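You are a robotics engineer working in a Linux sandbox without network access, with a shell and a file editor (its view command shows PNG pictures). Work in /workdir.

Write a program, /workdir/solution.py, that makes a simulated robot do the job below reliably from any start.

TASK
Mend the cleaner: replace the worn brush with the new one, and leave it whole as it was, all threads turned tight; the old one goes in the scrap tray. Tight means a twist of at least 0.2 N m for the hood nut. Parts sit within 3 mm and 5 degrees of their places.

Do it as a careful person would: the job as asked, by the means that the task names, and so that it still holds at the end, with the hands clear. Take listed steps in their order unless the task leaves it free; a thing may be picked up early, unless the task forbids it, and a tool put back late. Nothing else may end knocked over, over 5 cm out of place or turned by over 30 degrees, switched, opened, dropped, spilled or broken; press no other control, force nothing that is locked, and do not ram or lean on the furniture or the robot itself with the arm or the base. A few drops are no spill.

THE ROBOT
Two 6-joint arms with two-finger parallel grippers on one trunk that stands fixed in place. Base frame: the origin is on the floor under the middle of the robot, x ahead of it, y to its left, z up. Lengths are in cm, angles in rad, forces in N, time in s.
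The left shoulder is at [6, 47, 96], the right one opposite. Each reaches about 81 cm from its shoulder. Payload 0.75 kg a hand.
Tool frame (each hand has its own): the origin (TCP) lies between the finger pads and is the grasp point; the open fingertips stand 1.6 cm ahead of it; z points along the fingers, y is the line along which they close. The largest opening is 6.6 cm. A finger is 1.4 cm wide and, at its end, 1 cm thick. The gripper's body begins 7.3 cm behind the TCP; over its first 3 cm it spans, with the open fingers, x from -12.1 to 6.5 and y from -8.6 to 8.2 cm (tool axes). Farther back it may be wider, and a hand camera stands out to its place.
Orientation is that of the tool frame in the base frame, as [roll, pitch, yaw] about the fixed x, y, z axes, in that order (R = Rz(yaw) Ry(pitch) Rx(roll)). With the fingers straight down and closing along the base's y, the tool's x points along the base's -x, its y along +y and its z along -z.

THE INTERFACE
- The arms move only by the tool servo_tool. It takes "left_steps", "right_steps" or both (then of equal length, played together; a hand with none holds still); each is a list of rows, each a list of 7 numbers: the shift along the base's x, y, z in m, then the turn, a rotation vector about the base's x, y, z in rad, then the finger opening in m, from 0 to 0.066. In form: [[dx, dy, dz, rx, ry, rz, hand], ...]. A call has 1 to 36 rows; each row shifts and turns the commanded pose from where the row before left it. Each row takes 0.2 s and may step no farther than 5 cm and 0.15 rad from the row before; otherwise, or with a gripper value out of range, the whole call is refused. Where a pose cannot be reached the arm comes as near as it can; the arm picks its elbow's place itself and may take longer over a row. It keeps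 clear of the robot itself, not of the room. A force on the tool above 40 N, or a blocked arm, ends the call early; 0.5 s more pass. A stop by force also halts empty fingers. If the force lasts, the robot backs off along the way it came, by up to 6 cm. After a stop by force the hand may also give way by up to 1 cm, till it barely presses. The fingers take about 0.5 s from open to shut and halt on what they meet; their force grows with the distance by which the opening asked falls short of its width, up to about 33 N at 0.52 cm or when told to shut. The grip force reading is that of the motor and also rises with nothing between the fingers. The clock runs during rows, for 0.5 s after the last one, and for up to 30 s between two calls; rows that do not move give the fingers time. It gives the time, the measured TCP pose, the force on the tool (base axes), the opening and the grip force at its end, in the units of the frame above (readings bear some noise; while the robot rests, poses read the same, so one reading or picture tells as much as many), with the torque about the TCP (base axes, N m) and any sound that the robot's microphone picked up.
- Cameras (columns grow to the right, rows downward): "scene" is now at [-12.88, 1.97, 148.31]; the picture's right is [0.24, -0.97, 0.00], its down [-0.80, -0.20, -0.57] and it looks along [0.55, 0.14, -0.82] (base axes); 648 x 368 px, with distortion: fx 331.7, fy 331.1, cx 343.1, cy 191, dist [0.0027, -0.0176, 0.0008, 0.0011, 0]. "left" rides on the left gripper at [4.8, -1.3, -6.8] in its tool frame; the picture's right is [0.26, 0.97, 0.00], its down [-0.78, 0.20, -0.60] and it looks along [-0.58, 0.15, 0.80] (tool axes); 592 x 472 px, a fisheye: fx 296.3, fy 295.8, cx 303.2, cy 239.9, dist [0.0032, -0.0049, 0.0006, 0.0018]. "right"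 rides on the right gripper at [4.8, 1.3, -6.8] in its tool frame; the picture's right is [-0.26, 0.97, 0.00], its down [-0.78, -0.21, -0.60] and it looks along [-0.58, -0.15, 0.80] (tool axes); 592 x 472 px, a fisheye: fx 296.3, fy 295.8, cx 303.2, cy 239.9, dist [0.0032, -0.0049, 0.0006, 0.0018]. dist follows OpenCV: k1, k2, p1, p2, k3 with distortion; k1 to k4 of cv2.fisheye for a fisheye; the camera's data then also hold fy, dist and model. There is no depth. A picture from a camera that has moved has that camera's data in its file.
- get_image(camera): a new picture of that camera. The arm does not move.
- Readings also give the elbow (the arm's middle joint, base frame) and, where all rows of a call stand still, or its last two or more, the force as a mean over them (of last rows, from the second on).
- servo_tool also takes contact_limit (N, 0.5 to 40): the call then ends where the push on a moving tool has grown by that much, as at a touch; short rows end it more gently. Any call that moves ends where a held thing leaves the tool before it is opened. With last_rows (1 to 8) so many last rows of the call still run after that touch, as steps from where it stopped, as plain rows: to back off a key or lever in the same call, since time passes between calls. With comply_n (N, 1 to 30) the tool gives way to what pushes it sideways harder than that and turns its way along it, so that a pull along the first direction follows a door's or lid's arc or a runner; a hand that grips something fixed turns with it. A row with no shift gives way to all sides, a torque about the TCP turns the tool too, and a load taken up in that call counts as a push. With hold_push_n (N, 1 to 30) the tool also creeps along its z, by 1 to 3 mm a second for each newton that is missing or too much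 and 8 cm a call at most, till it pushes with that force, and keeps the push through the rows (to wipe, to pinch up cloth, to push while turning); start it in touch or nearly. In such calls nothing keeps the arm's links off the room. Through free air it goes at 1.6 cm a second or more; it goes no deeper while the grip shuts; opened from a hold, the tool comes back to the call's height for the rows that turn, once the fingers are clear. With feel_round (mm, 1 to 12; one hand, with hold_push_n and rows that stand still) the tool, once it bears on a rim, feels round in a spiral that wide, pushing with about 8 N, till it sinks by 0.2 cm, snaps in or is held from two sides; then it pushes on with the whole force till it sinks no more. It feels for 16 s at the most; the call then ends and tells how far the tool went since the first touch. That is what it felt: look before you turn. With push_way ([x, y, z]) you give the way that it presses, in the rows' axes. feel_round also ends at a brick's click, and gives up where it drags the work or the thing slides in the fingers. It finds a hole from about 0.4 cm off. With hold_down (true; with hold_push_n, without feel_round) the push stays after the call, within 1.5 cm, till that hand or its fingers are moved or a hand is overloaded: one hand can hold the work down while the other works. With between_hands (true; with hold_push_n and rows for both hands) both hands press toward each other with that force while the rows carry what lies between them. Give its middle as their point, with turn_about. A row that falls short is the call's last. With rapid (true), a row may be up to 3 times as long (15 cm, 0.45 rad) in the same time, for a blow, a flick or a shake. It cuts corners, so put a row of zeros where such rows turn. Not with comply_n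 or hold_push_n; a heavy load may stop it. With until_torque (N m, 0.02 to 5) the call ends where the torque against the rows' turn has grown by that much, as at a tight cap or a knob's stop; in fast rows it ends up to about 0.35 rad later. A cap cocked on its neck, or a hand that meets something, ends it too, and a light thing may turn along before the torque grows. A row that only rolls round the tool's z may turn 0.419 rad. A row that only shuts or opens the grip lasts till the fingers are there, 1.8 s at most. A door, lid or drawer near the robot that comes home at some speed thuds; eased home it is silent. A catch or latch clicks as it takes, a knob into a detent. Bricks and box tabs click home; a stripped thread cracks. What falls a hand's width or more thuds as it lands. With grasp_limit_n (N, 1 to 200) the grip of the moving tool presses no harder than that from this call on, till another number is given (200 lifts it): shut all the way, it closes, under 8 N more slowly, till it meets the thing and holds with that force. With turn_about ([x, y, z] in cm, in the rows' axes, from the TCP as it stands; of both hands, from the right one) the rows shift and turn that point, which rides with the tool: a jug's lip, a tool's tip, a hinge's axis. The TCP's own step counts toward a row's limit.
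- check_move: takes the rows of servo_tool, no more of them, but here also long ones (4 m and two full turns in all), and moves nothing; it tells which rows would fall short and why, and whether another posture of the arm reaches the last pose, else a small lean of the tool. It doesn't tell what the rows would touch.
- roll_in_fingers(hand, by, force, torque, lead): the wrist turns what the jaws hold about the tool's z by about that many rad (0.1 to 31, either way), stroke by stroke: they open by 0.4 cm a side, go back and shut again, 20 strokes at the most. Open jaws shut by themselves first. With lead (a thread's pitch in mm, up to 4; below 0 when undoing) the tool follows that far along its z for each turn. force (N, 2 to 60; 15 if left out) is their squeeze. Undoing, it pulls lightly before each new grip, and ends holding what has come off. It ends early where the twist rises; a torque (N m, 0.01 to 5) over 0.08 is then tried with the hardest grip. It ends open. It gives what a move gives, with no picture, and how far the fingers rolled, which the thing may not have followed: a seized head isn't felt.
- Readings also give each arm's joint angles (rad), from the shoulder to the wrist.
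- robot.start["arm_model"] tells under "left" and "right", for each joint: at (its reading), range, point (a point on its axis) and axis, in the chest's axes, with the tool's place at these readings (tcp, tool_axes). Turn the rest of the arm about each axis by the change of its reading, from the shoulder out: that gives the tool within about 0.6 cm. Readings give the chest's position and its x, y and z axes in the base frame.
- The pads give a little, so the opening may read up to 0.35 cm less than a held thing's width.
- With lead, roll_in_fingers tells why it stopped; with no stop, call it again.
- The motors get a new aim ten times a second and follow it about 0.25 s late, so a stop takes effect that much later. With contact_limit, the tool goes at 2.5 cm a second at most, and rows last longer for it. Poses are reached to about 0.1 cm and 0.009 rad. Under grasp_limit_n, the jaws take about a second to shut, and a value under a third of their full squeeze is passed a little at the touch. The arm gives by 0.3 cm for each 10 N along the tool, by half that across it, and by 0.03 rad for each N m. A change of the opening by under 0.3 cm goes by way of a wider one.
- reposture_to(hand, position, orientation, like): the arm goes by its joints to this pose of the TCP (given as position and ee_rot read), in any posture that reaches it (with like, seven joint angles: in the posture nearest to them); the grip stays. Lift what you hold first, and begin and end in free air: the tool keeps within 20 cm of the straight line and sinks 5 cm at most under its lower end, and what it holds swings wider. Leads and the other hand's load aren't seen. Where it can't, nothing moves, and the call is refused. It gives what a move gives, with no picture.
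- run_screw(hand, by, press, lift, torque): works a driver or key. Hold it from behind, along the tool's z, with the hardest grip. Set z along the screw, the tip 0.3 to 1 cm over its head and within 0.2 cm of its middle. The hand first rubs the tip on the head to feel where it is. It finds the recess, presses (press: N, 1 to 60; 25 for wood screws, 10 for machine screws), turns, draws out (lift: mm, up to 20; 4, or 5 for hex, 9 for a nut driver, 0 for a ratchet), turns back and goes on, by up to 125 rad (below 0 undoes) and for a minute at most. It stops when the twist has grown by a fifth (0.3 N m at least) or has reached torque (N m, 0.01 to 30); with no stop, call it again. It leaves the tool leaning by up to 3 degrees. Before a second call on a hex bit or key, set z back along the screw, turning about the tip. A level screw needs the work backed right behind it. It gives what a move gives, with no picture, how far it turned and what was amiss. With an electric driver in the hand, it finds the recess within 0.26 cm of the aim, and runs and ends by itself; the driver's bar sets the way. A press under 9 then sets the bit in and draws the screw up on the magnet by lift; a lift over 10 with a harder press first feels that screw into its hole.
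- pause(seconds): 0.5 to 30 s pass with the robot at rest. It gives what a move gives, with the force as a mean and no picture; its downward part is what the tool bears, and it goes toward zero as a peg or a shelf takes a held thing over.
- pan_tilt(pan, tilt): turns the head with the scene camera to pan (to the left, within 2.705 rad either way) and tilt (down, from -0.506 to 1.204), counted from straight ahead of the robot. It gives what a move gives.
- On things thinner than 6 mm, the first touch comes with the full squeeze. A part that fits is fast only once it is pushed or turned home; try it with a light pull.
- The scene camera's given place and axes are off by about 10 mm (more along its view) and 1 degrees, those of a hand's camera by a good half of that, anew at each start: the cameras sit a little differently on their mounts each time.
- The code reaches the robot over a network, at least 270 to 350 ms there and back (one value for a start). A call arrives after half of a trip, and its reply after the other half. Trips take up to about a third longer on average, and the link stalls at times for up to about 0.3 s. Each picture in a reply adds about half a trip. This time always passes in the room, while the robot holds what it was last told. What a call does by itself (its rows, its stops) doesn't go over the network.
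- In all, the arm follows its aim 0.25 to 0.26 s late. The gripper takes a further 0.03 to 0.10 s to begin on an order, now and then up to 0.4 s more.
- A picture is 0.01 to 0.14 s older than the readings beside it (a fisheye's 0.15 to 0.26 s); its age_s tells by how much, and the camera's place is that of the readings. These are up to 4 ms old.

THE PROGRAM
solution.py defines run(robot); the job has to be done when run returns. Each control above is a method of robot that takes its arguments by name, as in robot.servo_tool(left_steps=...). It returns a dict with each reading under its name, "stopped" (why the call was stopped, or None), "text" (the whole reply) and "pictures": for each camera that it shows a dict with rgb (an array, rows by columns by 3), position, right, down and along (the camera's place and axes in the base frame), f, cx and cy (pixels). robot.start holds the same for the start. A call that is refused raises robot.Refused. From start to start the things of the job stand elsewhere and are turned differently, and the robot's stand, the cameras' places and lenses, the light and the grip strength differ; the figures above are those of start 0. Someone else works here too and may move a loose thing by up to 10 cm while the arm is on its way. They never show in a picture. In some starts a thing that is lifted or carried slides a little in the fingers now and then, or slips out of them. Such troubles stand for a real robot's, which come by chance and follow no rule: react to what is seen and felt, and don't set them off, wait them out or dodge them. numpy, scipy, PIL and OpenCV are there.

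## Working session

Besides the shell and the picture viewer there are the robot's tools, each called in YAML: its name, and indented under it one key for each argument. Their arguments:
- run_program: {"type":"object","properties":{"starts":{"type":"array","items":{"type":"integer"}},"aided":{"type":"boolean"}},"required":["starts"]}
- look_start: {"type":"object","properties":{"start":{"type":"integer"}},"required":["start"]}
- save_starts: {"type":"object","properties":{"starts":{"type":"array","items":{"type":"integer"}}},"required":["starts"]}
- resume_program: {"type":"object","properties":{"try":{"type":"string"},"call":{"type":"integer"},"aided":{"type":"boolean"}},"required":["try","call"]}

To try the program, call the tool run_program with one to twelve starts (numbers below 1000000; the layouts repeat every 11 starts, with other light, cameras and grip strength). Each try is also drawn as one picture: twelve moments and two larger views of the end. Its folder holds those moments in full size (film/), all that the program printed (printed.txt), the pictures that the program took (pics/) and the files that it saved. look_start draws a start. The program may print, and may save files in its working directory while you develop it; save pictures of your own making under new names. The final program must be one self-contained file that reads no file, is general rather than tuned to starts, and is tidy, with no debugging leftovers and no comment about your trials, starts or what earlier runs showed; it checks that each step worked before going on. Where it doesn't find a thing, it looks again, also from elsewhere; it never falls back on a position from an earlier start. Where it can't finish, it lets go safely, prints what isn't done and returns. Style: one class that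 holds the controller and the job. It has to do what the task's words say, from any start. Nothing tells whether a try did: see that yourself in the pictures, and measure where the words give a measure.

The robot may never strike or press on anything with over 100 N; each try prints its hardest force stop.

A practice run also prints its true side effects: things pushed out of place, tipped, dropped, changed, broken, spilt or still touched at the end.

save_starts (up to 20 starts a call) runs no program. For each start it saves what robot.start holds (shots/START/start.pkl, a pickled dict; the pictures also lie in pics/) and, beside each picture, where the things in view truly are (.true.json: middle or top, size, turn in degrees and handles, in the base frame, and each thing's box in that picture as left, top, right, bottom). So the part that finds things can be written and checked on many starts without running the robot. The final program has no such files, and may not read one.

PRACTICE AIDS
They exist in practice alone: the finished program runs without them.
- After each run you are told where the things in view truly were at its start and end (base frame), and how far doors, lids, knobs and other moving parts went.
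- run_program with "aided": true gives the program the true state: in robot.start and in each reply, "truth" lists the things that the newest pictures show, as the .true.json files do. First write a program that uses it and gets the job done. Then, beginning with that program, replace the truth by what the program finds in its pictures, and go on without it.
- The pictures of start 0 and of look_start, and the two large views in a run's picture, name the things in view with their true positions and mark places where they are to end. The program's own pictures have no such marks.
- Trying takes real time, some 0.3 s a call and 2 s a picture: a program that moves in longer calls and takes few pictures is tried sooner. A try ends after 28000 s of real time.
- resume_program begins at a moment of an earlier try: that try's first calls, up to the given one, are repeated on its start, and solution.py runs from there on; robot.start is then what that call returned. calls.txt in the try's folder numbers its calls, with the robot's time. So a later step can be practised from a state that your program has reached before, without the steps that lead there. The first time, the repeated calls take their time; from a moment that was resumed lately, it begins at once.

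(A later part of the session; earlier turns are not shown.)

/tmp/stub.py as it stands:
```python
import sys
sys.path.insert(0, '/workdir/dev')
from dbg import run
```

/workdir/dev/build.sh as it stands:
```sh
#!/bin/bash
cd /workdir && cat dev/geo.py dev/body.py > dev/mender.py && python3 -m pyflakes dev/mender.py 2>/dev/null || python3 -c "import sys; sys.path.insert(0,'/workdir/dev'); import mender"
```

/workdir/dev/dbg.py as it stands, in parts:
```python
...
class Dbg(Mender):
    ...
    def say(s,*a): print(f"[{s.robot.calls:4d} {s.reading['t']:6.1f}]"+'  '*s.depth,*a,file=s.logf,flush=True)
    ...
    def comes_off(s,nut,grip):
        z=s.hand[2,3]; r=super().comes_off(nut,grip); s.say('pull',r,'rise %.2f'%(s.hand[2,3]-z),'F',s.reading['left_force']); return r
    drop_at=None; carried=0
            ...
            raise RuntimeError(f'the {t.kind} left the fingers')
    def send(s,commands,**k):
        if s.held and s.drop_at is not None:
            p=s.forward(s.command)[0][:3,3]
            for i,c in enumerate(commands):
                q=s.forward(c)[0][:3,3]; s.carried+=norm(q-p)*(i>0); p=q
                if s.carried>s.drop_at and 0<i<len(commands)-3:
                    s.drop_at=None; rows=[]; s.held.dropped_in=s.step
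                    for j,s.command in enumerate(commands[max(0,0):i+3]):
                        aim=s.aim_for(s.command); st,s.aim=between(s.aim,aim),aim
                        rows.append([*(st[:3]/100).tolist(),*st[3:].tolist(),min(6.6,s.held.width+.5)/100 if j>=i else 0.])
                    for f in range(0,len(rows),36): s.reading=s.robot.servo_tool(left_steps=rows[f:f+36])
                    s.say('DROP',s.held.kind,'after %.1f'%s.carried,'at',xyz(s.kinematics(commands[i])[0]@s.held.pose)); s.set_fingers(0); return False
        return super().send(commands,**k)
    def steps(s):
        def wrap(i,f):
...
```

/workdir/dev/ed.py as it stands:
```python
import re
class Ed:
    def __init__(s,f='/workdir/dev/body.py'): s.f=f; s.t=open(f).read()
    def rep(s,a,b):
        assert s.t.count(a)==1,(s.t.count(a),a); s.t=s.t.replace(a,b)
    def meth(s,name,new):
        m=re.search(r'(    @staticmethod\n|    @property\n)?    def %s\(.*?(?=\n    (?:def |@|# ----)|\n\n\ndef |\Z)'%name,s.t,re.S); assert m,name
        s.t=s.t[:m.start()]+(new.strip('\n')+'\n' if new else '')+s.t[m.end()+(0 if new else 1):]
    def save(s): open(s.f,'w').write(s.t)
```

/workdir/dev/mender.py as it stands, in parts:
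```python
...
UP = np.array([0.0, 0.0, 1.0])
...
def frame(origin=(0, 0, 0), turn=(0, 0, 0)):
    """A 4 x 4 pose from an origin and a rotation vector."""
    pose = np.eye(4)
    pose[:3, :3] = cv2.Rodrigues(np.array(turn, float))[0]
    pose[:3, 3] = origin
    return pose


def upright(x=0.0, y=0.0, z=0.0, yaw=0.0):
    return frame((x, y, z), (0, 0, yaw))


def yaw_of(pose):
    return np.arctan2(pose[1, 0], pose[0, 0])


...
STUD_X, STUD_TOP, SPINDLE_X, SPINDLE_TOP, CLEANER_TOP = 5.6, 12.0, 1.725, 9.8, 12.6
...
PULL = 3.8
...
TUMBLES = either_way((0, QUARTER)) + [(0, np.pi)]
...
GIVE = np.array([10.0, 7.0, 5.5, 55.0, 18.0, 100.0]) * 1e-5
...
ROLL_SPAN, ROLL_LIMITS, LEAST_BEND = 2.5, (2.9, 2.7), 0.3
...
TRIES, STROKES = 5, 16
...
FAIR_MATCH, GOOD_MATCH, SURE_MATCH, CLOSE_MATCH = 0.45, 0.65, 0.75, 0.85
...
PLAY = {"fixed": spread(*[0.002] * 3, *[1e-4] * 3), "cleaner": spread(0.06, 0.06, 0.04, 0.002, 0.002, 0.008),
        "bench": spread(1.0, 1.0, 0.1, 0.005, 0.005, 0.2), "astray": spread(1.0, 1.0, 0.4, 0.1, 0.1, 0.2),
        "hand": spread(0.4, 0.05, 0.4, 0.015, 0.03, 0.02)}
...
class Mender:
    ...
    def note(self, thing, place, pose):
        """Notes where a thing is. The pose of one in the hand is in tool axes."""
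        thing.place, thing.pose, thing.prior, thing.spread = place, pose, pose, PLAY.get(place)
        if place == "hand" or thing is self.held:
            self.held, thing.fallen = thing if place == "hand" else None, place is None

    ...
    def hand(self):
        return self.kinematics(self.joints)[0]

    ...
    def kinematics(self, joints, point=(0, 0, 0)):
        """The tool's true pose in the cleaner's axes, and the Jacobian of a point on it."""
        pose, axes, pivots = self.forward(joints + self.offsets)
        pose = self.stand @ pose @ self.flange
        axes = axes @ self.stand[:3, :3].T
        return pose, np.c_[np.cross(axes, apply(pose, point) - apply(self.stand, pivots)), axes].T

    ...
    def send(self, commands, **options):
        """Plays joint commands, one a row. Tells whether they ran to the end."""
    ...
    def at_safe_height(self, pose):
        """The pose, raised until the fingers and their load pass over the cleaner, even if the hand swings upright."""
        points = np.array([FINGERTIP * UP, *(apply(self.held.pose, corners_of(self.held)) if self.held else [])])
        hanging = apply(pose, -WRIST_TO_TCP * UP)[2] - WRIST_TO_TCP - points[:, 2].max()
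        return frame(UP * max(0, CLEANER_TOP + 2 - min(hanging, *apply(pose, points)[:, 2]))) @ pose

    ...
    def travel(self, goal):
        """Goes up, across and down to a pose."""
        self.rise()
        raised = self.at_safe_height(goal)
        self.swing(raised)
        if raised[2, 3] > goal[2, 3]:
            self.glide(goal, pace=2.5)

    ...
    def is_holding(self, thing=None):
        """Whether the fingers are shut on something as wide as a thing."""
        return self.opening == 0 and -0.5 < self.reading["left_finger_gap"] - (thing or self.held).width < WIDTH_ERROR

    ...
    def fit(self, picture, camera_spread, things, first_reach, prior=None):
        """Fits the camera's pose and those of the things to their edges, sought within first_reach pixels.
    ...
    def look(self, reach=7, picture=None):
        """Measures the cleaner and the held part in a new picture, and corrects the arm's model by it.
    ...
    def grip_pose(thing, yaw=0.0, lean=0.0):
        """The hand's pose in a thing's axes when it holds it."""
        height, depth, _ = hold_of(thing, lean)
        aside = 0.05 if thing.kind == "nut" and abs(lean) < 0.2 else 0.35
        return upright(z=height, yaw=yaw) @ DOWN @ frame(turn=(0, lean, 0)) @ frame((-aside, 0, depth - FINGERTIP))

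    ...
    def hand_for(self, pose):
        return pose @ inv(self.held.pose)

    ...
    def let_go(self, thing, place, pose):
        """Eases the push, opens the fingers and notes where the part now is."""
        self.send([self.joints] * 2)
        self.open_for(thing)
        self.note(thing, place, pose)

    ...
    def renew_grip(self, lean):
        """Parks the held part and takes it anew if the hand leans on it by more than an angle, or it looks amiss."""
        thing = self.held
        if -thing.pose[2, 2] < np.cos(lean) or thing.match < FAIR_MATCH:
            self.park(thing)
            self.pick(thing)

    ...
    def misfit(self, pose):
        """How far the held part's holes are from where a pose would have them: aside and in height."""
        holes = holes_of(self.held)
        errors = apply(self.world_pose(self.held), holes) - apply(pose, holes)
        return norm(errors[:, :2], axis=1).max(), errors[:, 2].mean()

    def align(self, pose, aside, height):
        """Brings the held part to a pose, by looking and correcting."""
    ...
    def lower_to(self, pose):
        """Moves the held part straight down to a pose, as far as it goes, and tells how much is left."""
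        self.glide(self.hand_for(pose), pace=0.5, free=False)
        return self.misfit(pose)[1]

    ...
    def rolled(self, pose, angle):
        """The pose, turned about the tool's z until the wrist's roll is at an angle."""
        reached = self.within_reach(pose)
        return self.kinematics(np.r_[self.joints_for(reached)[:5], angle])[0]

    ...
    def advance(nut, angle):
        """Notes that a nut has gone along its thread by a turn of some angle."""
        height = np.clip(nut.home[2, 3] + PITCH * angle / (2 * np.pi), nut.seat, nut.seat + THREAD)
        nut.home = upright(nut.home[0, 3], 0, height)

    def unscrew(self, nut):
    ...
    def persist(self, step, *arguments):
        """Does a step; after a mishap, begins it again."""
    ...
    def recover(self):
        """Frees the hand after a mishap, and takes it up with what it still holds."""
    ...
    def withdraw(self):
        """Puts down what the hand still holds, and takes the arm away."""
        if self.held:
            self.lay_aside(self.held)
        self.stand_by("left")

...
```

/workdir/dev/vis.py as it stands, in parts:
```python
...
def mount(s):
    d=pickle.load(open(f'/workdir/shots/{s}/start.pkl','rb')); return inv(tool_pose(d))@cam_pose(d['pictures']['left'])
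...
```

View /tmp/m.png

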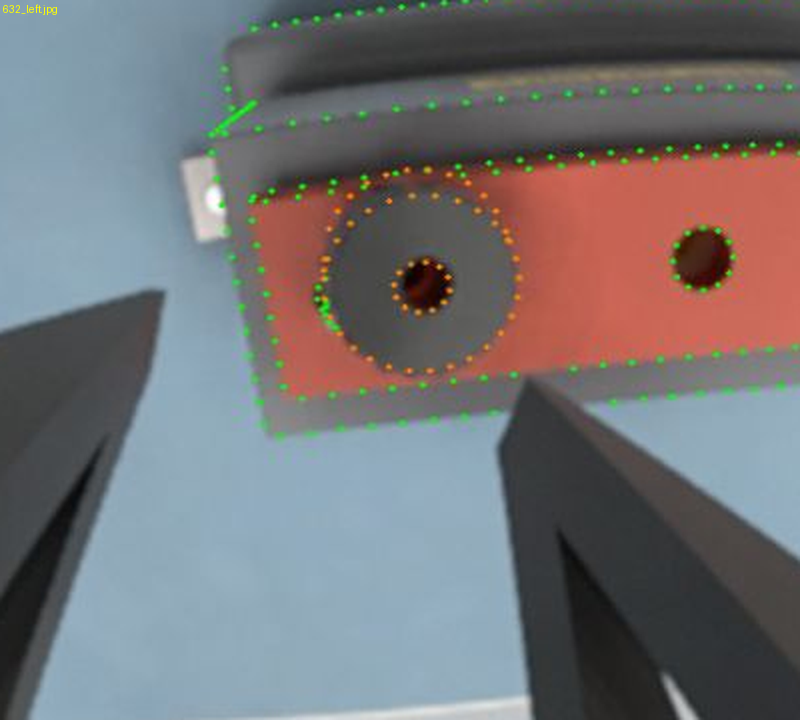

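```bash
cd /workdir/dev; cat > /tmp/e3.py <<'EOF'
import sys; sys.path.insert(0,'/workdir/dev')
from ed import Ed
e=Ed()
e.rep('''        self.travel(self.at_safe_height(self.rolled(grip, angle)))
        self.look()
''','''        self.travel(self.at_safe_height(self.rolled(grip, angle)))
        picture = self.look()
        if picture["match"] > FAIR_MATCH and self.fit(picture, PLAY["fixed"], [nut], 3)[1] < POOR_MATCH:
            self.lose(nut)
            raise RuntimeError("a nut isn't on its stud")
''')
e.rep('''                self.note(thing, None, thing.pose)
                thing.fallen = True
            elif''','''                self.lose(thing)
            elif''')
e.rep('''    # ---- Kinematics
''','''    def lose(self, thing):
        """Notes that a thing has left its place and may lie anywhere, any way up."""
        self.note(thing, None, thing.pose)
        thing.fallen = True

    # ---- Kinematics
''')
e.meth('comes_off','''
    def comes_off(self, nut, grip):
        """Pulls lightly on the gripped nut and eases the pull, twice. One that follows is in the hand."""
        for _ in range(2):
            start, jacobian = self.kinematics(self.joints)
            pull = PULL * GIVE * jacobian[2]
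            rising = self.joints + np.outer([0, 0.3, 0.7, 1, 1], pull) + np.sign(pull) * self.drive[2]
            for commands in (rising, [self.joints] * 2):
                self.send(commands)
                if self.hand[2, 3] - start[2, 3] > 0.45 and self.is_holding(nut):
                    self.note(nut, "hand", grip)
                    return True
        return False
''')
e.rep('''        """Sets the held nut on its stud and turns it until a light pull no longer lifts it."""
        self.renew_grip(0.15)
        self.advance(nut, np.inf)
        for _ in range(TRIES):
''','''        """Sets the held nut squarely on its stud and turns it until a light pull no longer lifts it."""
        self.renew_grip(0.15)
        self.advance(nut, np.inf)
        for attempt in range(2 * TRIES):
''')
e.rep('''            self.lower_to(frame(UP * -0.8) @ top)
''','''            self.lower_to(frame(UP * -0.8) @ top)
            if self.misfit(top)[0] > 0.18 + 0.02 * attempt:
                continue
''')
e.rep('FAIR_MATCH, GOOD_MATCH, SURE_MATCH, CLOSE_MATCH = 0.45, 0.65, 0.75, 0.85','POOR_MATCH, FAIR_MATCH, GOOD_MATCH, SURE_MATCH, CLOSE_MATCH = 0.35, 0.45, 0.65, 0.75, 0.85')
e.rep('entry=STUD_TOP, round=True, tilts=TUMBLES,','entry=STUD_TOP, round=True, tilts=TUMBLES + [(0, 0.5), (0, -0.5)],')
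e.save()
EOF
python /tmp/e3.py && bash build.sh && awk 'length>120' mender.py; cat > x_nut.py <<'EOF'
from mender import *
def go(m):
    rng=np.random.default_rng(int(abs(m.robot.start['left_position'][0]*1e4+m.mount[0,3]*1e6)))
    m.persist(m.prepare); nut=m.nuts[int(rng.random()<.6)]; m.unscrew(nut); m.advance(nut,np.inf)
    a=rng.uniform(0,2*np.pi); d=rng.uniform(.45,1.0)
    top=nut.home@upright(yaw=yaw_of(m.rolled(nut.home@m.grip_pose(nut),ROLL_SPAN)@nut.pose)); top=frame((d*np.cos(a),d*np.sin(a),0))@top
    m.travel(m.at_safe_height(m.hand_for(top))); m.align(frame(UP*.65)@top,.15,.3); m.lower_to(frame(UP*-.3)@top)
    m.say('DROP nut',d,a); m.advance(nut,-5); m.let_go(nut,'cleaner',nut.home)
    if not m.persist(m.tighten,nut): m.recover(); m.persist(m.screw_on,nut)
    m.persist(m.inspect); print('whole'); m.withdraw()
EOF
cat > dbg_patch.py <<'EOF'
EOF
rm dbg_patch.py; python - <<'EOF'
s=open('/workdir/dev/dbg.py').read()
if 'def send(s,commands,**k):\n        r=' not in s and 'peak' not in s:
    s=s.replace("""        z=s.hand[2,3]; r=super().comes_off(nut,grip); s.say('pull',r,'rise %.2f'%(s.hand[2,3]-z),'F',s.reading['left_force']); return r""",
"""        z=s.hand[2,3]; s.peak=[]; r=super().comes_off(nut,grip); s.say('pull',r,'rise %.2f'%(s.hand[2,3]-z),'F',s.reading['left_force'],'peaks',np.array(s.peak)-z); s.peak=None; return r
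    peak=None""")
    s=s.replace("""        return super().send(commands,**k)
""","""        r=super().send(commands,**k)
        if s.peak is not None: s.peak.append(s.hand[2,3])
        return r
""")
    open('/workdir/dev/dbg.py','w').write(s)
EOF
echo '{"truth":1,"exp":"x_nut"}' > cfg.json; cp /tmp/stub.py ../solution.py
```

```text
(no output)
```

run_program:
  starts: [329,326,331,313,335,316,324,318,3,6]
  aided: true

```text
start 329: the program ran to its end; ended at 728 s after 294 calls; force stops 0; side effects: none; picture: runs/063_start329/film.png
truly, at the start (base frame, cm): new brush middle [56.3, 38.2, 76.3], turned 62.0 degrees; brush hood middle [55.5, 15.2, 81.3], turned -135.0 degrees; splash guard middle [55.5, 15.2, 84.8], turned -135.0 degrees; hood nut middle [59.5, 19.2, 85.9], turned -135.0 degrees; hood nut middle [51.5, 11.2, 85.9], turned -135.0 degrees; scrap top [44.3, 6.0, 74.6], turned -162.0 degrees; scrap tray middle [44.3, 6.0, 75.5], turned -162.0 degrees
truly, at the end (base frame, cm): new brush middle [56.3, 38.2, 76.3], turned 62.0 degrees; bearing bridge middle [55.5, 15.2, 83.7], turned -135.0 degrees; brush hood middle [55.5, 15.2, 81.3], turned -135.0 degrees; splash guard middle [55.5, 15.2, 84.8], turned -135.0 degrees; hood nut middle [59.5, 19.2, 85.9], turned 48.0 degrees; hood nut middle [51.5, 11.2, 85.9], turned -135.0 degrees; scrap top [44.3, 6.0, 74.6], turned -162.0 degrees
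Trying again: a nut isn't on its stud.
whole
calls 294 t 728.2 real 730 cpu 81

start 326: the program ran to its end; ended at 457 s after 148 calls; force stops 0; side effects: none; picture: runs/063_start326/film.png
truly, at the start (base frame, cm): new brush middle [50.5, 28.9, 76.3], turned 52.0 degrees; brush hood middle [55.5, 15.2, 81.3], turned -135.0 degrees; splash guard middle [55.5, 15.2, 84.8], turned -135.0 degrees; hood nut middle [59.5, 19.2, 85.9], turned -135.0 degrees; hood nut middle [51.5, 11.3, 85.9], turned -135.0 degrees; scrap top [42.2, 9.4, 74.6], turned -134.0 degrees; scrap tray middle [42.2, 9.5, 75.5], turned -134.0 degrees
truly, at the end (base frame, cm): new brush middle [50.5, 28.9, 76.3], turned 52.0 degrees; brush hood middle [55.5, 15.2, 81.3], turned -135.0 degrees; splash guard middle [55.5, 15.2, 84.8], turned -135.0 degrees; hood nut middle [70.2, 9.7, 74.7], turned 45.0 degrees; hood nut middle [51.5, 11.3, 85.9], turned -135.0 degrees; scrap top [42.2, 9.4, 74.6], turned -134.0 degrees; leaflet middle [80.1, -11.5, 87.3], turned -136.0 degrees; scrap tray middle [42.2, 9.5, 75.5], turned -134.0 degrees; hold-down bar middle [76.7, 36.4, 74.6], turned -46.0 degrees; hold-down bar middle [80.2, 40.0, 74.6], turned -45.0 degrees
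Trying again: a nut isn't on its stud.
Trying again: the hand has no room at the nut.
Trying again: the hand has no room at the nut.
Trying again: the hand has no room at the nut.
Trying again: the hand has no room at the nut.
FAILED at step 0 RuntimeError(RuntimeError('the hand has no room at the nut'))
calls 148 t 456.0 real 2042 cpu 896

start 331: the program ran to its end; ended at 603 s after 162 calls; force stops 0; side effects: none; picture: runs/063_start331/film.png
truly, at the start (base frame, cm): new brush middle [42.3, 15.6, 76.3], turned 53.0 degrees; brush hood middle [52.0, 11.7, 81.3], turned -135.0 degrees; splash guard middle [52.0, 11.7, 84.8], turned -135.0 degrees; hood nut middle [55.9, 15.6, 85.9], turned -135.0 degrees; hood nut middle [48.0, 7.7, 85.9], turned -135.0 degrees; scrap top [34.3, 3.9, 74.4], turned -135.0 degrees; scrap tray middle [34.3, 3.9, 75.2], turned -135.0 degrees
truly, at the end (base frame, cm): new brush middle [42.3, 15.6, 76.3], turned 53.0 degrees; bearing bridge middle [52.0, 11.7, 83.7], turned -135.0 degrees; brush hood middle [52.0, 11.7, 81.3], turned -135.0 degrees; splash guard middle [52.0, 11.7, 84.8], turned -135.0 degrees; hood nut middle [52.7, 20.1, 75.3], turned 50.0 degrees; hood nut middle [48.0, 7.7, 85.9], turned -135.0 degrees; scrap top [34.3, 3.9, 74.4], turned -135.0 degrees; hold-down bar middle [73.2, 32.9, 74.6], turned -46.0 degrees; scrap tray middle [34.3, 3.9, 75.2], turned -135.0 degrees; hold-down bar middle [76.7, 36.4, 74.6], turned -45.0 degrees; leaflet middle [77.2, -6.7, 87.3], turned -119.0 degrees; red-ended solar panel middle [74.6, 52.0, 75.5], turned -45.0 degrees
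Trying again: a nut isn't on its stud.
Trying again: the hand has no room at the nut.
Trying again: the hand has no room at the nut.
Trying again: the hand has no room at the nut.
Trying again: the hand has no room at the nut.
FAILED at step 0 RuntimeError(RuntimeError('the hand has no room at the nut'))
calls 162 t 602.3 real 1364 cpu 353

start 313: the program ran to its end; ended at 648 s after 276 calls; force stops 0; side effects: none; picture: runs/063_start313/film.png
truly, at the start (base frame, cm): new brush middle [54.9, 27.6, 76.3], turned 62.0 degrees; brush hood middle [52.0, 11.7, 81.3], turned -135.0 degrees; splash guard middle [52.0, 11.7, 84.8], turned -135.0 degrees; hood nut middle [55.9, 15.6, 85.9], turned -135.0 degrees; hood nut middle [48.0, 7.7, 85.9], turned -135.0 degrees; scrap top [34.3, 3.9, 74.4], turned -135.0 degrees; scrap tray middle [34.3, 3.9, 75.2], turned -135.0 degrees
truly, at the end (base frame, cm): new brush middle [54.9, 27.6, 76.3], turned 62.0 degrees; brush hood middle [52.0, 11.7, 81.3], turned -135.0 degrees; splash guard middle [52.0, 11.7, 84.8], turned -135.0 degrees; hood nut middle [55.9, 15.6, 85.9], turned -135.0 degrees; hood nut middle [48.0, 7.7, 85.9], turned 57.0 degrees; scrap top [34.3, 3.9, 74.4], turned -135.0 degrees; scrap tray middle [34.3, 3.9, 75.2], turned -135.0 degrees
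Trying again: a nut isn't on its stud.
whole
calls 276 t 647.5 real 642 cpu 71

start 335: the program ran to its end; ended at 438 s after 139 calls; force stops 0; side effects: none; picture: runs/063_start335/film.png
truly, at the start (base frame, cm): new brush middle [54.9, 27.6, 76.3], turned 62.0 degrees; brush hood middle [52.0, 11.7, 81.3], turned -135.0 degrees; splash guard middle [52.0, 11.7, 84.8], turned -135.0 degrees; hood nut middle [55.9, 15.6, 85.9], turned -135.0 degrees; hood nut middle [48.0, 7.7, 85.9], turned -135.0 degrees; scrap top [34.3, 3.9, 74.4], turned -135.0 degrees; scrap tray middle [34.3, 3.9, 75.2], turned -135.0 degrees; hold-down bar middle [73.2, 32.9, 74.6], turned -46.0 degrees
truly, at the end (base frame, cm): new brush middle [54.9, 27.6, 76.3], turned 62.0 degrees; brush hood middle [52.0, 11.7, 81.3], turned -135.0 degrees; splash guard middle [52.0, 11.7, 84.8], turned -135.0 degrees; hood nut middle [77.7, 24.0, 75.3], turned 36.0 degrees; hood nut middle [48.0, 7.7, 85.9], turned -135.0 degrees; scrap top [34.3, 3.9, 74.4], turned -135.0 degrees; hold-down bar middle [73.2, 32.9, 74.6], turned -46.0 degrees; hold-down bar middle [76.7, 36.4, 74.6], turned -45.0 degrees; leaflet middle [82.4, -5.1, 87.3], turned -145.0 degrees; red-ended solar panel middle [74.6, 52.0, 75.5], turned -45.0 degrees; red-ended solar panel middle [79.4, 56.7, 75.5], turned 133.0 degrees; red-ended solar panel middle [84.1, 61.5, 75.5], turned 135.0 degrees; scrap tray middle [34.3, 3.9, 75.2], turned -135.0 degrees
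Trying again: a nut isn't on its stud.
Trying again: the hand has no room at the nut.
Trying again: the hand has no room at the nut.
Trying again: the hand has no room at the nut.
Trying again: the hand has no room at the nut.
FAILED at step 0 RuntimeError(RuntimeError('the hand has no room at the nut'))
calls 139 t 437.6 real 1686 cpu 580

start 316: the program ran to its end; ended at 440 s after 136 calls; force stops 0; side effects: none; picture: runs/063_start316/film.png
truly, at the start (base frame, cm): new brush middle [38.0, 9.5, 76.3], turned -131.0 degrees; brush hood middle [52.0, 11.7, 81.3], turned -135.0 degrees; splash guard middle [52.0, 11.7, 84.8], turned -135.0 degrees; hood nut middle [55.9, 15.6, 85.9], turned -135.0 degrees; hood nut middle [48.0, 7.7, 85.9], turned -135.0 degrees; scrap top [52.9, -0.6, 74.4], turned 110.0 degrees; scrap tray middle [52.9, -0.6, 75.2], turned 110.0 degrees; leaflet middle [71.1, -11.3, 87.3], turned -131.0 degrees
truly, at the end (base frame, cm): new brush middle [38.0, 9.5, 76.3], turned -131.0 degrees; brush hood middle [52.0, 11.7, 81.3], turned -135.0 degrees; splash guard middle [52.0, 11.7, 84.8], turned -135.0 degrees; hood nut middle [62.6, 17.2, 74.7], turned -119.0 degrees; hood nut middle [48.0, 7.7, 85.9], turned -135.0 degrees; scrap top [52.9, -0.6, 74.4], turned 110.0 degrees; hold-down bar middle [73.2, 32.9, 74.6], turned -46.0 degrees; scrap tray middle [52.9, -0.6, 75.2], turned 110.0 degrees; hold-down bar middle [76.7, 36.4, 74.6], turned -45.0 degrees; leaflet middle [71.1, -11.3, 87.3], turned -131.0 degrees; red-ended solar panel middle [74.6, 52.0, 75.5], turned -45.0 degrees
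Trying again: a nut isn't on its stud.
Trying again: the hand has no room at the nut.
Trying again: the hand has no room at the nut.
Trying again: the hand has no room at the nut.
Trying again: the hand has no room at the nut.
FAILED at step 0 RuntimeError(RuntimeError('the hand has no room at the nut'))
calls 136 t 439.1 real 1520 cpu 445

start 324: the program ran to its end; ended at 691 s after 279 calls; force stops 0; side effects: none; picture: runs/063_start324/film.png
truly, at the start (base frame, cm): new brush middle [54.9, 27.6, 76.3], turned 62.0 degrees; brush hood middle [52.0, 11.7, 81.3], turned -135.0 degrees; splash guard middle [52.0, 11.7, 84.8], turned -135.0 degrees; hood nut middle [55.9, 15.6, 85.9], turned -135.0 degrees; hood nut middle [48.0, 7.7, 85.9], turned -135.0 degrees; scrap top [34.3, 3.9, 74.4], turned -135.0 degrees; scrap tray middle [34.3, 3.9, 75.2], turned -135.0 degrees
truly, at the end (base frame, cm): new brush middle [54.9, 27.6, 76.3], turned 62.0 degrees; bearing bridge middle [52.0, 11.7, 83.7], turned -135.0 degrees; brush hood middle [52.0, 11.7, 81.3], turned -135.0 degrees; splash guard middle [52.0, 11.7, 84.8], turned -135.0 degrees; hood nut middle [55.9, 15.6, 85.9], turned -8.0 degrees; hood nut middle [48.0, 7.7, 85.9], turned -135.0 degrees; worn brush middle [50.8, 10.5, 80.7], turned -135.0 degrees; scrap top [34.3, 3.9, 74.4], turned -135.0 degrees; scrap tray middle [34.3, 3.9, 75.2], turned -135.0 degrees
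Trying again: a nut isn't on its stud.
Trying again: the nut has moved.
Trying again: the nut has moved.
whole
calls 279 t 690.9 real 836 cpu 113

start 318: the program ran to its end; ended at 434 s after 133 calls; force stops 0; side effects: none; picture: runs/063_start318/film.png
truly, at the start (base frame, cm): new brush middle [56.3, 38.2, 76.3], turned 62.0 degrees; brush hood middle [55.5, 15.2, 81.3], turned -135.0 degrees; splash guard middle [55.5, 15.2, 84.8], turned -135.0 degrees; hood nut middle [59.5, 19.2, 85.9], turned -135.0 degrees; hood nut middle [51.5, 11.2, 85.9], turned -135.0 degrees; scrap top [44.3, 6.0, 74.6], turned -162.0 degrees; scrap tray middle [44.3, 6.0, 75.5], turned -162.0 degrees; leaflet middle [74.1, -4.8, 87.3], turned -144.0 degrees
truly, at the end (base frame, cm): new brush middle [56.3, 38.2, 76.3], turned 62.0 degrees; brush hood middle [55.5, 15.2, 81.3], turned -135.0 degrees; splash guard middle [55.5, 15.2, 84.8], turned -135.0 degrees; hood nut middle [59.5, 19.2, 85.9], turned -135.0 degrees; hood nut middle [52.2, 4.8, 74.7], turned 1.0 degrees; scrap top [44.3, 6.0, 74.6], turned -162.0 degrees; scrap tray middle [44.3, 6.0, 75.5], turned -162.0 degrees; leaflet middle [74.1, -4.8, 87.3], turned -144.0 degrees; hold-down bar middle [76.7, 36.4, 74.6], turned -46.0 degrees
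Trying again: a nut isn't on its stud.
Trying again: the hand has no room at the nut.
Trying again: the hand has no room at the nut.
Trying again: the hand has no room at the nut.
Trying again: the hand has no room at the nut.
FAILED at step 0 RuntimeError(RuntimeError('the hand has no room at the nut'))
calls 133 t 433.1 real 1614 cpu 526

start 3: the program ran to its end; ended at 570 s after 236 calls; force stops 0; side effects: none; picture: runs/063_start3/film.png
truly, at the start (base frame, cm): new brush middle [48.3, 27.8, 76.3], turned -99.0 degrees; brush hood middle [52.0, 18.8, 81.3], turned -135.0 degrees; splash guard middle [52.0, 18.8, 84.8], turned -135.0 degrees; hood nut middle [55.9, 22.7, 85.9], turned -135.0 degrees; hood nut middle [48.0, 14.8, 85.9], turned -135.0 degrees; scrap top [41.5, 9.4, 74.8], turned 154.0 degrees; scrap tray middle [41.5, 9.3, 75.6], turned 154.0 degrees; leaflet middle [71.0, -2.0, 87.3], turned -118.0 degrees
truly, at the end (base frame, cm): new brush middle [48.3, 27.8, 76.3], turned -99.0 degrees; bearing bridge middle [52.0, 18.8, 83.7], turned -135.0 degrees; brush hood middle [52.0, 18.8, 81.3], turned -135.0 degrees; splash guard middle [52.0, 18.8, 84.8], turned -135.0 degrees; hood nut middle [55.9, 22.7, 85.9], turned 26.0 degrees; hood nut middle [48.0, 14.8, 85.9], turned -135.0 degrees; scrap top [41.5, 9.4, 74.8], turned 154.0 degrees
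Trying again: a nut isn't on its stud.
whole
calls 236 t 570.2 real 653 cpu 85

start 6: the program ran to its end; ended at 1062 s after 339 calls; force stops 0; side effects: none; picture: runs/063_start6/film.png
truly, at the start (base frame, cm): new brush middle [53.6, 38.5, 76.3], turned 60.0 degrees; brush hood middle [48.4, 22.3, 81.3], turned -135.0 degrees; splash guard middle [48.4, 22.3, 84.8], turned -135.0 degrees; hood nut middle [52.4, 26.3, 85.9], turned -135.0 degrees; hood nut middle [44.5, 18.3, 85.9], turned -135.0 degrees; scrap top [30.8, 14.5, 74.4], turned -135.0 degrees; scrap tray middle [30.8, 14.5, 75.2], turned -135.0 degrees; leaflet middle [64.3, 4.1, 87.3], turned -125.0 degrees
truly, at the end (base frame, cm): new brush middle [53.6, 38.5, 76.3], turned 60.0 degrees; brush hood middle [48.4, 22.3, 81.3], turned -135.0 degrees; splash guard middle [48.4, 22.3, 84.8], turned -135.0 degrees; hood nut middle [52.4, 26.3, 85.9], turned -135.0 degrees; hood nut middle [38.1, 7.1, 74.7], turned 176.0 degrees; scrap top [30.8, 14.5, 74.4], turned -135.0 degrees; scrap tray middle [30.8, 14.5, 75.2], turned -135.0 degrees; leaflet middle [64.3, 4.1, 87.3], turned -125.0 degrees
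Trying again: a nut isn't on its stud.
Trying again: the fingers missed the nut.
Trying again: a pose is out of the arm's reach.
Trying again: a pose is out of the arm's reach.
Trying again: the nut couldn't be stood up.
FAILED at step 0 RuntimeError(RuntimeError('the nut left the fingers'))
calls 339 t 1062.1 real 1510 cpu 299
```

```bash
cd /workdir; ls runs | tail -5; grep -h "pull" runs/063*/log.txt 2>/dev/null | head -60; ls runs/063* | head
```

```text
063_start326
063_start329
063_start331
063_start335
063_start6
[  86  203.1]   pull False rise -0.05 F [-16.0, 8.4, 0.4] peaks [-0.   -0.05  0.   -0.05]
[  96  225.9]   pull True rise 0.98 F [16.2, -8.2, -1.6] peaks [0.98]
[ 140  361.5]   pull False rise 0.02 F [4.2, -2.3, -1.8] peaks [ 0.02 -0.03  0.08  0.02]
[  88  211.4]   pull False rise 0.06 F [4.2, -2.5, 0.1] peaks [0.   0.03 0.   0.06]
[  97  233.2]   pull True rise 1.18 F [11.3, -10.1, -2.6] peaks [1.18]
[ 187  445.0]   pull False rise -0.02 F [18.0, -15.9, 4.5] peaks [-0.03 -0.1  -0.06 -0.02]
[  87  231.4]   pull False rise 0.06 F [5.3, -4.0, -0.1] peaks [ 0.06 -0.    0.02  0.06]
[  97  254.5]   pull True rise 1.05 F [0.0, -0.2, -5.6] peaks [1.05]
[  85  217.0]   pull False rise -0.06 F [7.2, -4.5, -0.1] peaks [-0.06 -0.06 -0.   -0.06]
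[  94  238.0]   pull True rise 1.43 F [20.6, -14.6, -0.9] peaks [1.43]
[  85  205.0]   pull False rise 0.06 F [11.4, -6.6, -0.3] peaks [ 0.    0.06 -0.06  0.06]
[  97  232.9]   pull True rise 1.12 F [23.0, -14.2, 0.6] peaks [1.12]
[ 180  472.6]   pull False rise -0.03 F [3.1, -2.0, -3.8] peaks [-0.02 -0.06 -0.06 -0.03]
[  90  213.7]   pull False rise -0.06 F [18.9, -9.3, 7.5] peaks [-0.   -0.03  0.08 -0.06]
[  99  234.5]   pull True rise 1.22 F [14.1, -8.1, -2.1] peaks [1.22]
[  95  248.1]   pull False rise -0.03 F [10.8, -4.1, 0.5] peaks [-0.06 -0.06 -0.03 -0.03]
[ 105  271.8]   pull True rise 1.21 F [16.2, -7.7, -1.9] peaks [1.21]
[ 180  454.4]   pull True rise 1.35 F [24.1, -11.6, 1.0] peaks [1.35]
[ 191  482.6]   pull True rise 1.21 F [14.7, -7.5, -2.5] peaks [1.21]
[ 208  521.2]   pull False rise 0.05 F [-17.6, 8.6, -8.7] peaks [ 0.06  0.11 -0.01  0.05]
[  89  232.4]   pull False rise 0.00 F [-19.5, 11.8, -1.2] peaks [0.   0.02 0.02 0.  ]
[  99  255.3]   pull True rise 1.00 F [8.2, -5.8, -4.0] peaks [1.]
[  87  208.1]   pull False rise -0.01 F [15.8, -8.4, 1.9] peaks [-0.03 -0.01 -0.06 -0.01]
[  96  228.7]   pull True rise 1.21 F [15.6, -9.4, -0.8] peaks [1.21]
[  83  225.3]   pull False rise 0.05 F [2.6, -1.8, -1.2] peaks [0.05 0.05 0.05 0.05]
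[  93  248.7]   pull True rise 0.77 F [6.1, -3.8, -5.6] peaks [0.77]
runs/063_start3:
calls.txt
film
film.png
log.txt
ov
pics
printed.txt
solution.py
```

```bash
cd /workdir; wc -l dev/mender.py dev/single_v10.py; diff dev/single_v10.py dev/mender.py
```

```text
  1698 dev/mender.py
  1688 dev/single_v10.py
  3386 total
327c327
<     "nut": dict(colour="grey", seat=11.2, entry=STUD_TOP, round=True, tilts=TUMBLES,
---
>     "nut": dict(colour="grey", seat=11.2, entry=STUD_TOP, round=True, tilts=TUMBLES + [(0, 0.5), (0, -0.5)],
363c363
< FAIR_MATCH, GOOD_MATCH, SURE_MATCH, CLOSE_MATCH = 0.45, 0.65, 0.75, 0.85
---
> POOR_MATCH, FAIR_MATCH, GOOD_MATCH, SURE_MATCH, CLOSE_MATCH = 0.35, 0.45, 0.65, 0.75, 0.85
428a429,433
>     def lose(self, thing):
>         """Notes that a thing has left its place and may lie anywhere, any way up."""
>         self.note(thing, None, thing.pose)
>         thing.fallen = True
> 
1280,1281c1285
<                 self.note(thing, None, thing.pose)
<                 thing.fallen = True
---
>                 self.lose(thing)
1487c1491,1494
<         self.look()
---
>         picture = self.look()
>         if picture["match"] > FAIR_MATCH and self.fit(picture, PLAY["fixed"], [nut], 3)[1] < POOR_MATCH:
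>             self.lose(nut)
>             raise RuntimeError("a nut isn't on its stud")
1492,1500c1499,1508
<         """Pulls lightly on the gripped nut, then eases the pull. One that follows, at once or late, is in the hand."""
<         start, jacobian = self.kinematics(self.joints)
<         pull = PULL * GIVE * jacobian[2]
<         rising = self.joints + np.outer([0, 0.3, 0.7, 1, 1], pull) + np.sign(pull) * self.drive[2]
<         for commands in (rising, [self.joints] * 2):
<             self.send(commands)
<             if self.hand[2, 3] - start[2, 3] > 0.45 and self.is_holding(nut):
<                 self.note(nut, "hand", grip)
<                 return True
---
>         """Pulls lightly on the gripped nut and eases the pull, twice. One that follows is in the hand."""
>         for _ in range(2):
>             start, jacobian = self.kinematics(self.joints)
>             pull = PULL * GIVE * jacobian[2]
>             rising = self.joints + np.outer([0, 0.3, 0.7, 1, 1], pull) + np.sign(pull) * self.drive[2]
>             for commands in (rising, [self.joints] * 2):
>                 self.send(commands)
>                 if self.hand[2, 3] - start[2, 3] > 0.45 and self.is_holding(nut):
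>                     self.note(nut, "hand", grip)
>                     return True
1523c1531
<         """Sets the held nut on its stud and turns it until a light pull no longer lifts it."""
---
>         """Sets the held nut squarely on its stud and turns it until a light pull no longer lifts it."""
1526c1534
<         for _ in range(TRIES):
---
>         for attempt in range(2 * TRIES):
1531a1540,1541
>             if self.misfit(top)[0] > 0.18 + 0.02 * attempt:
>                 continue
```

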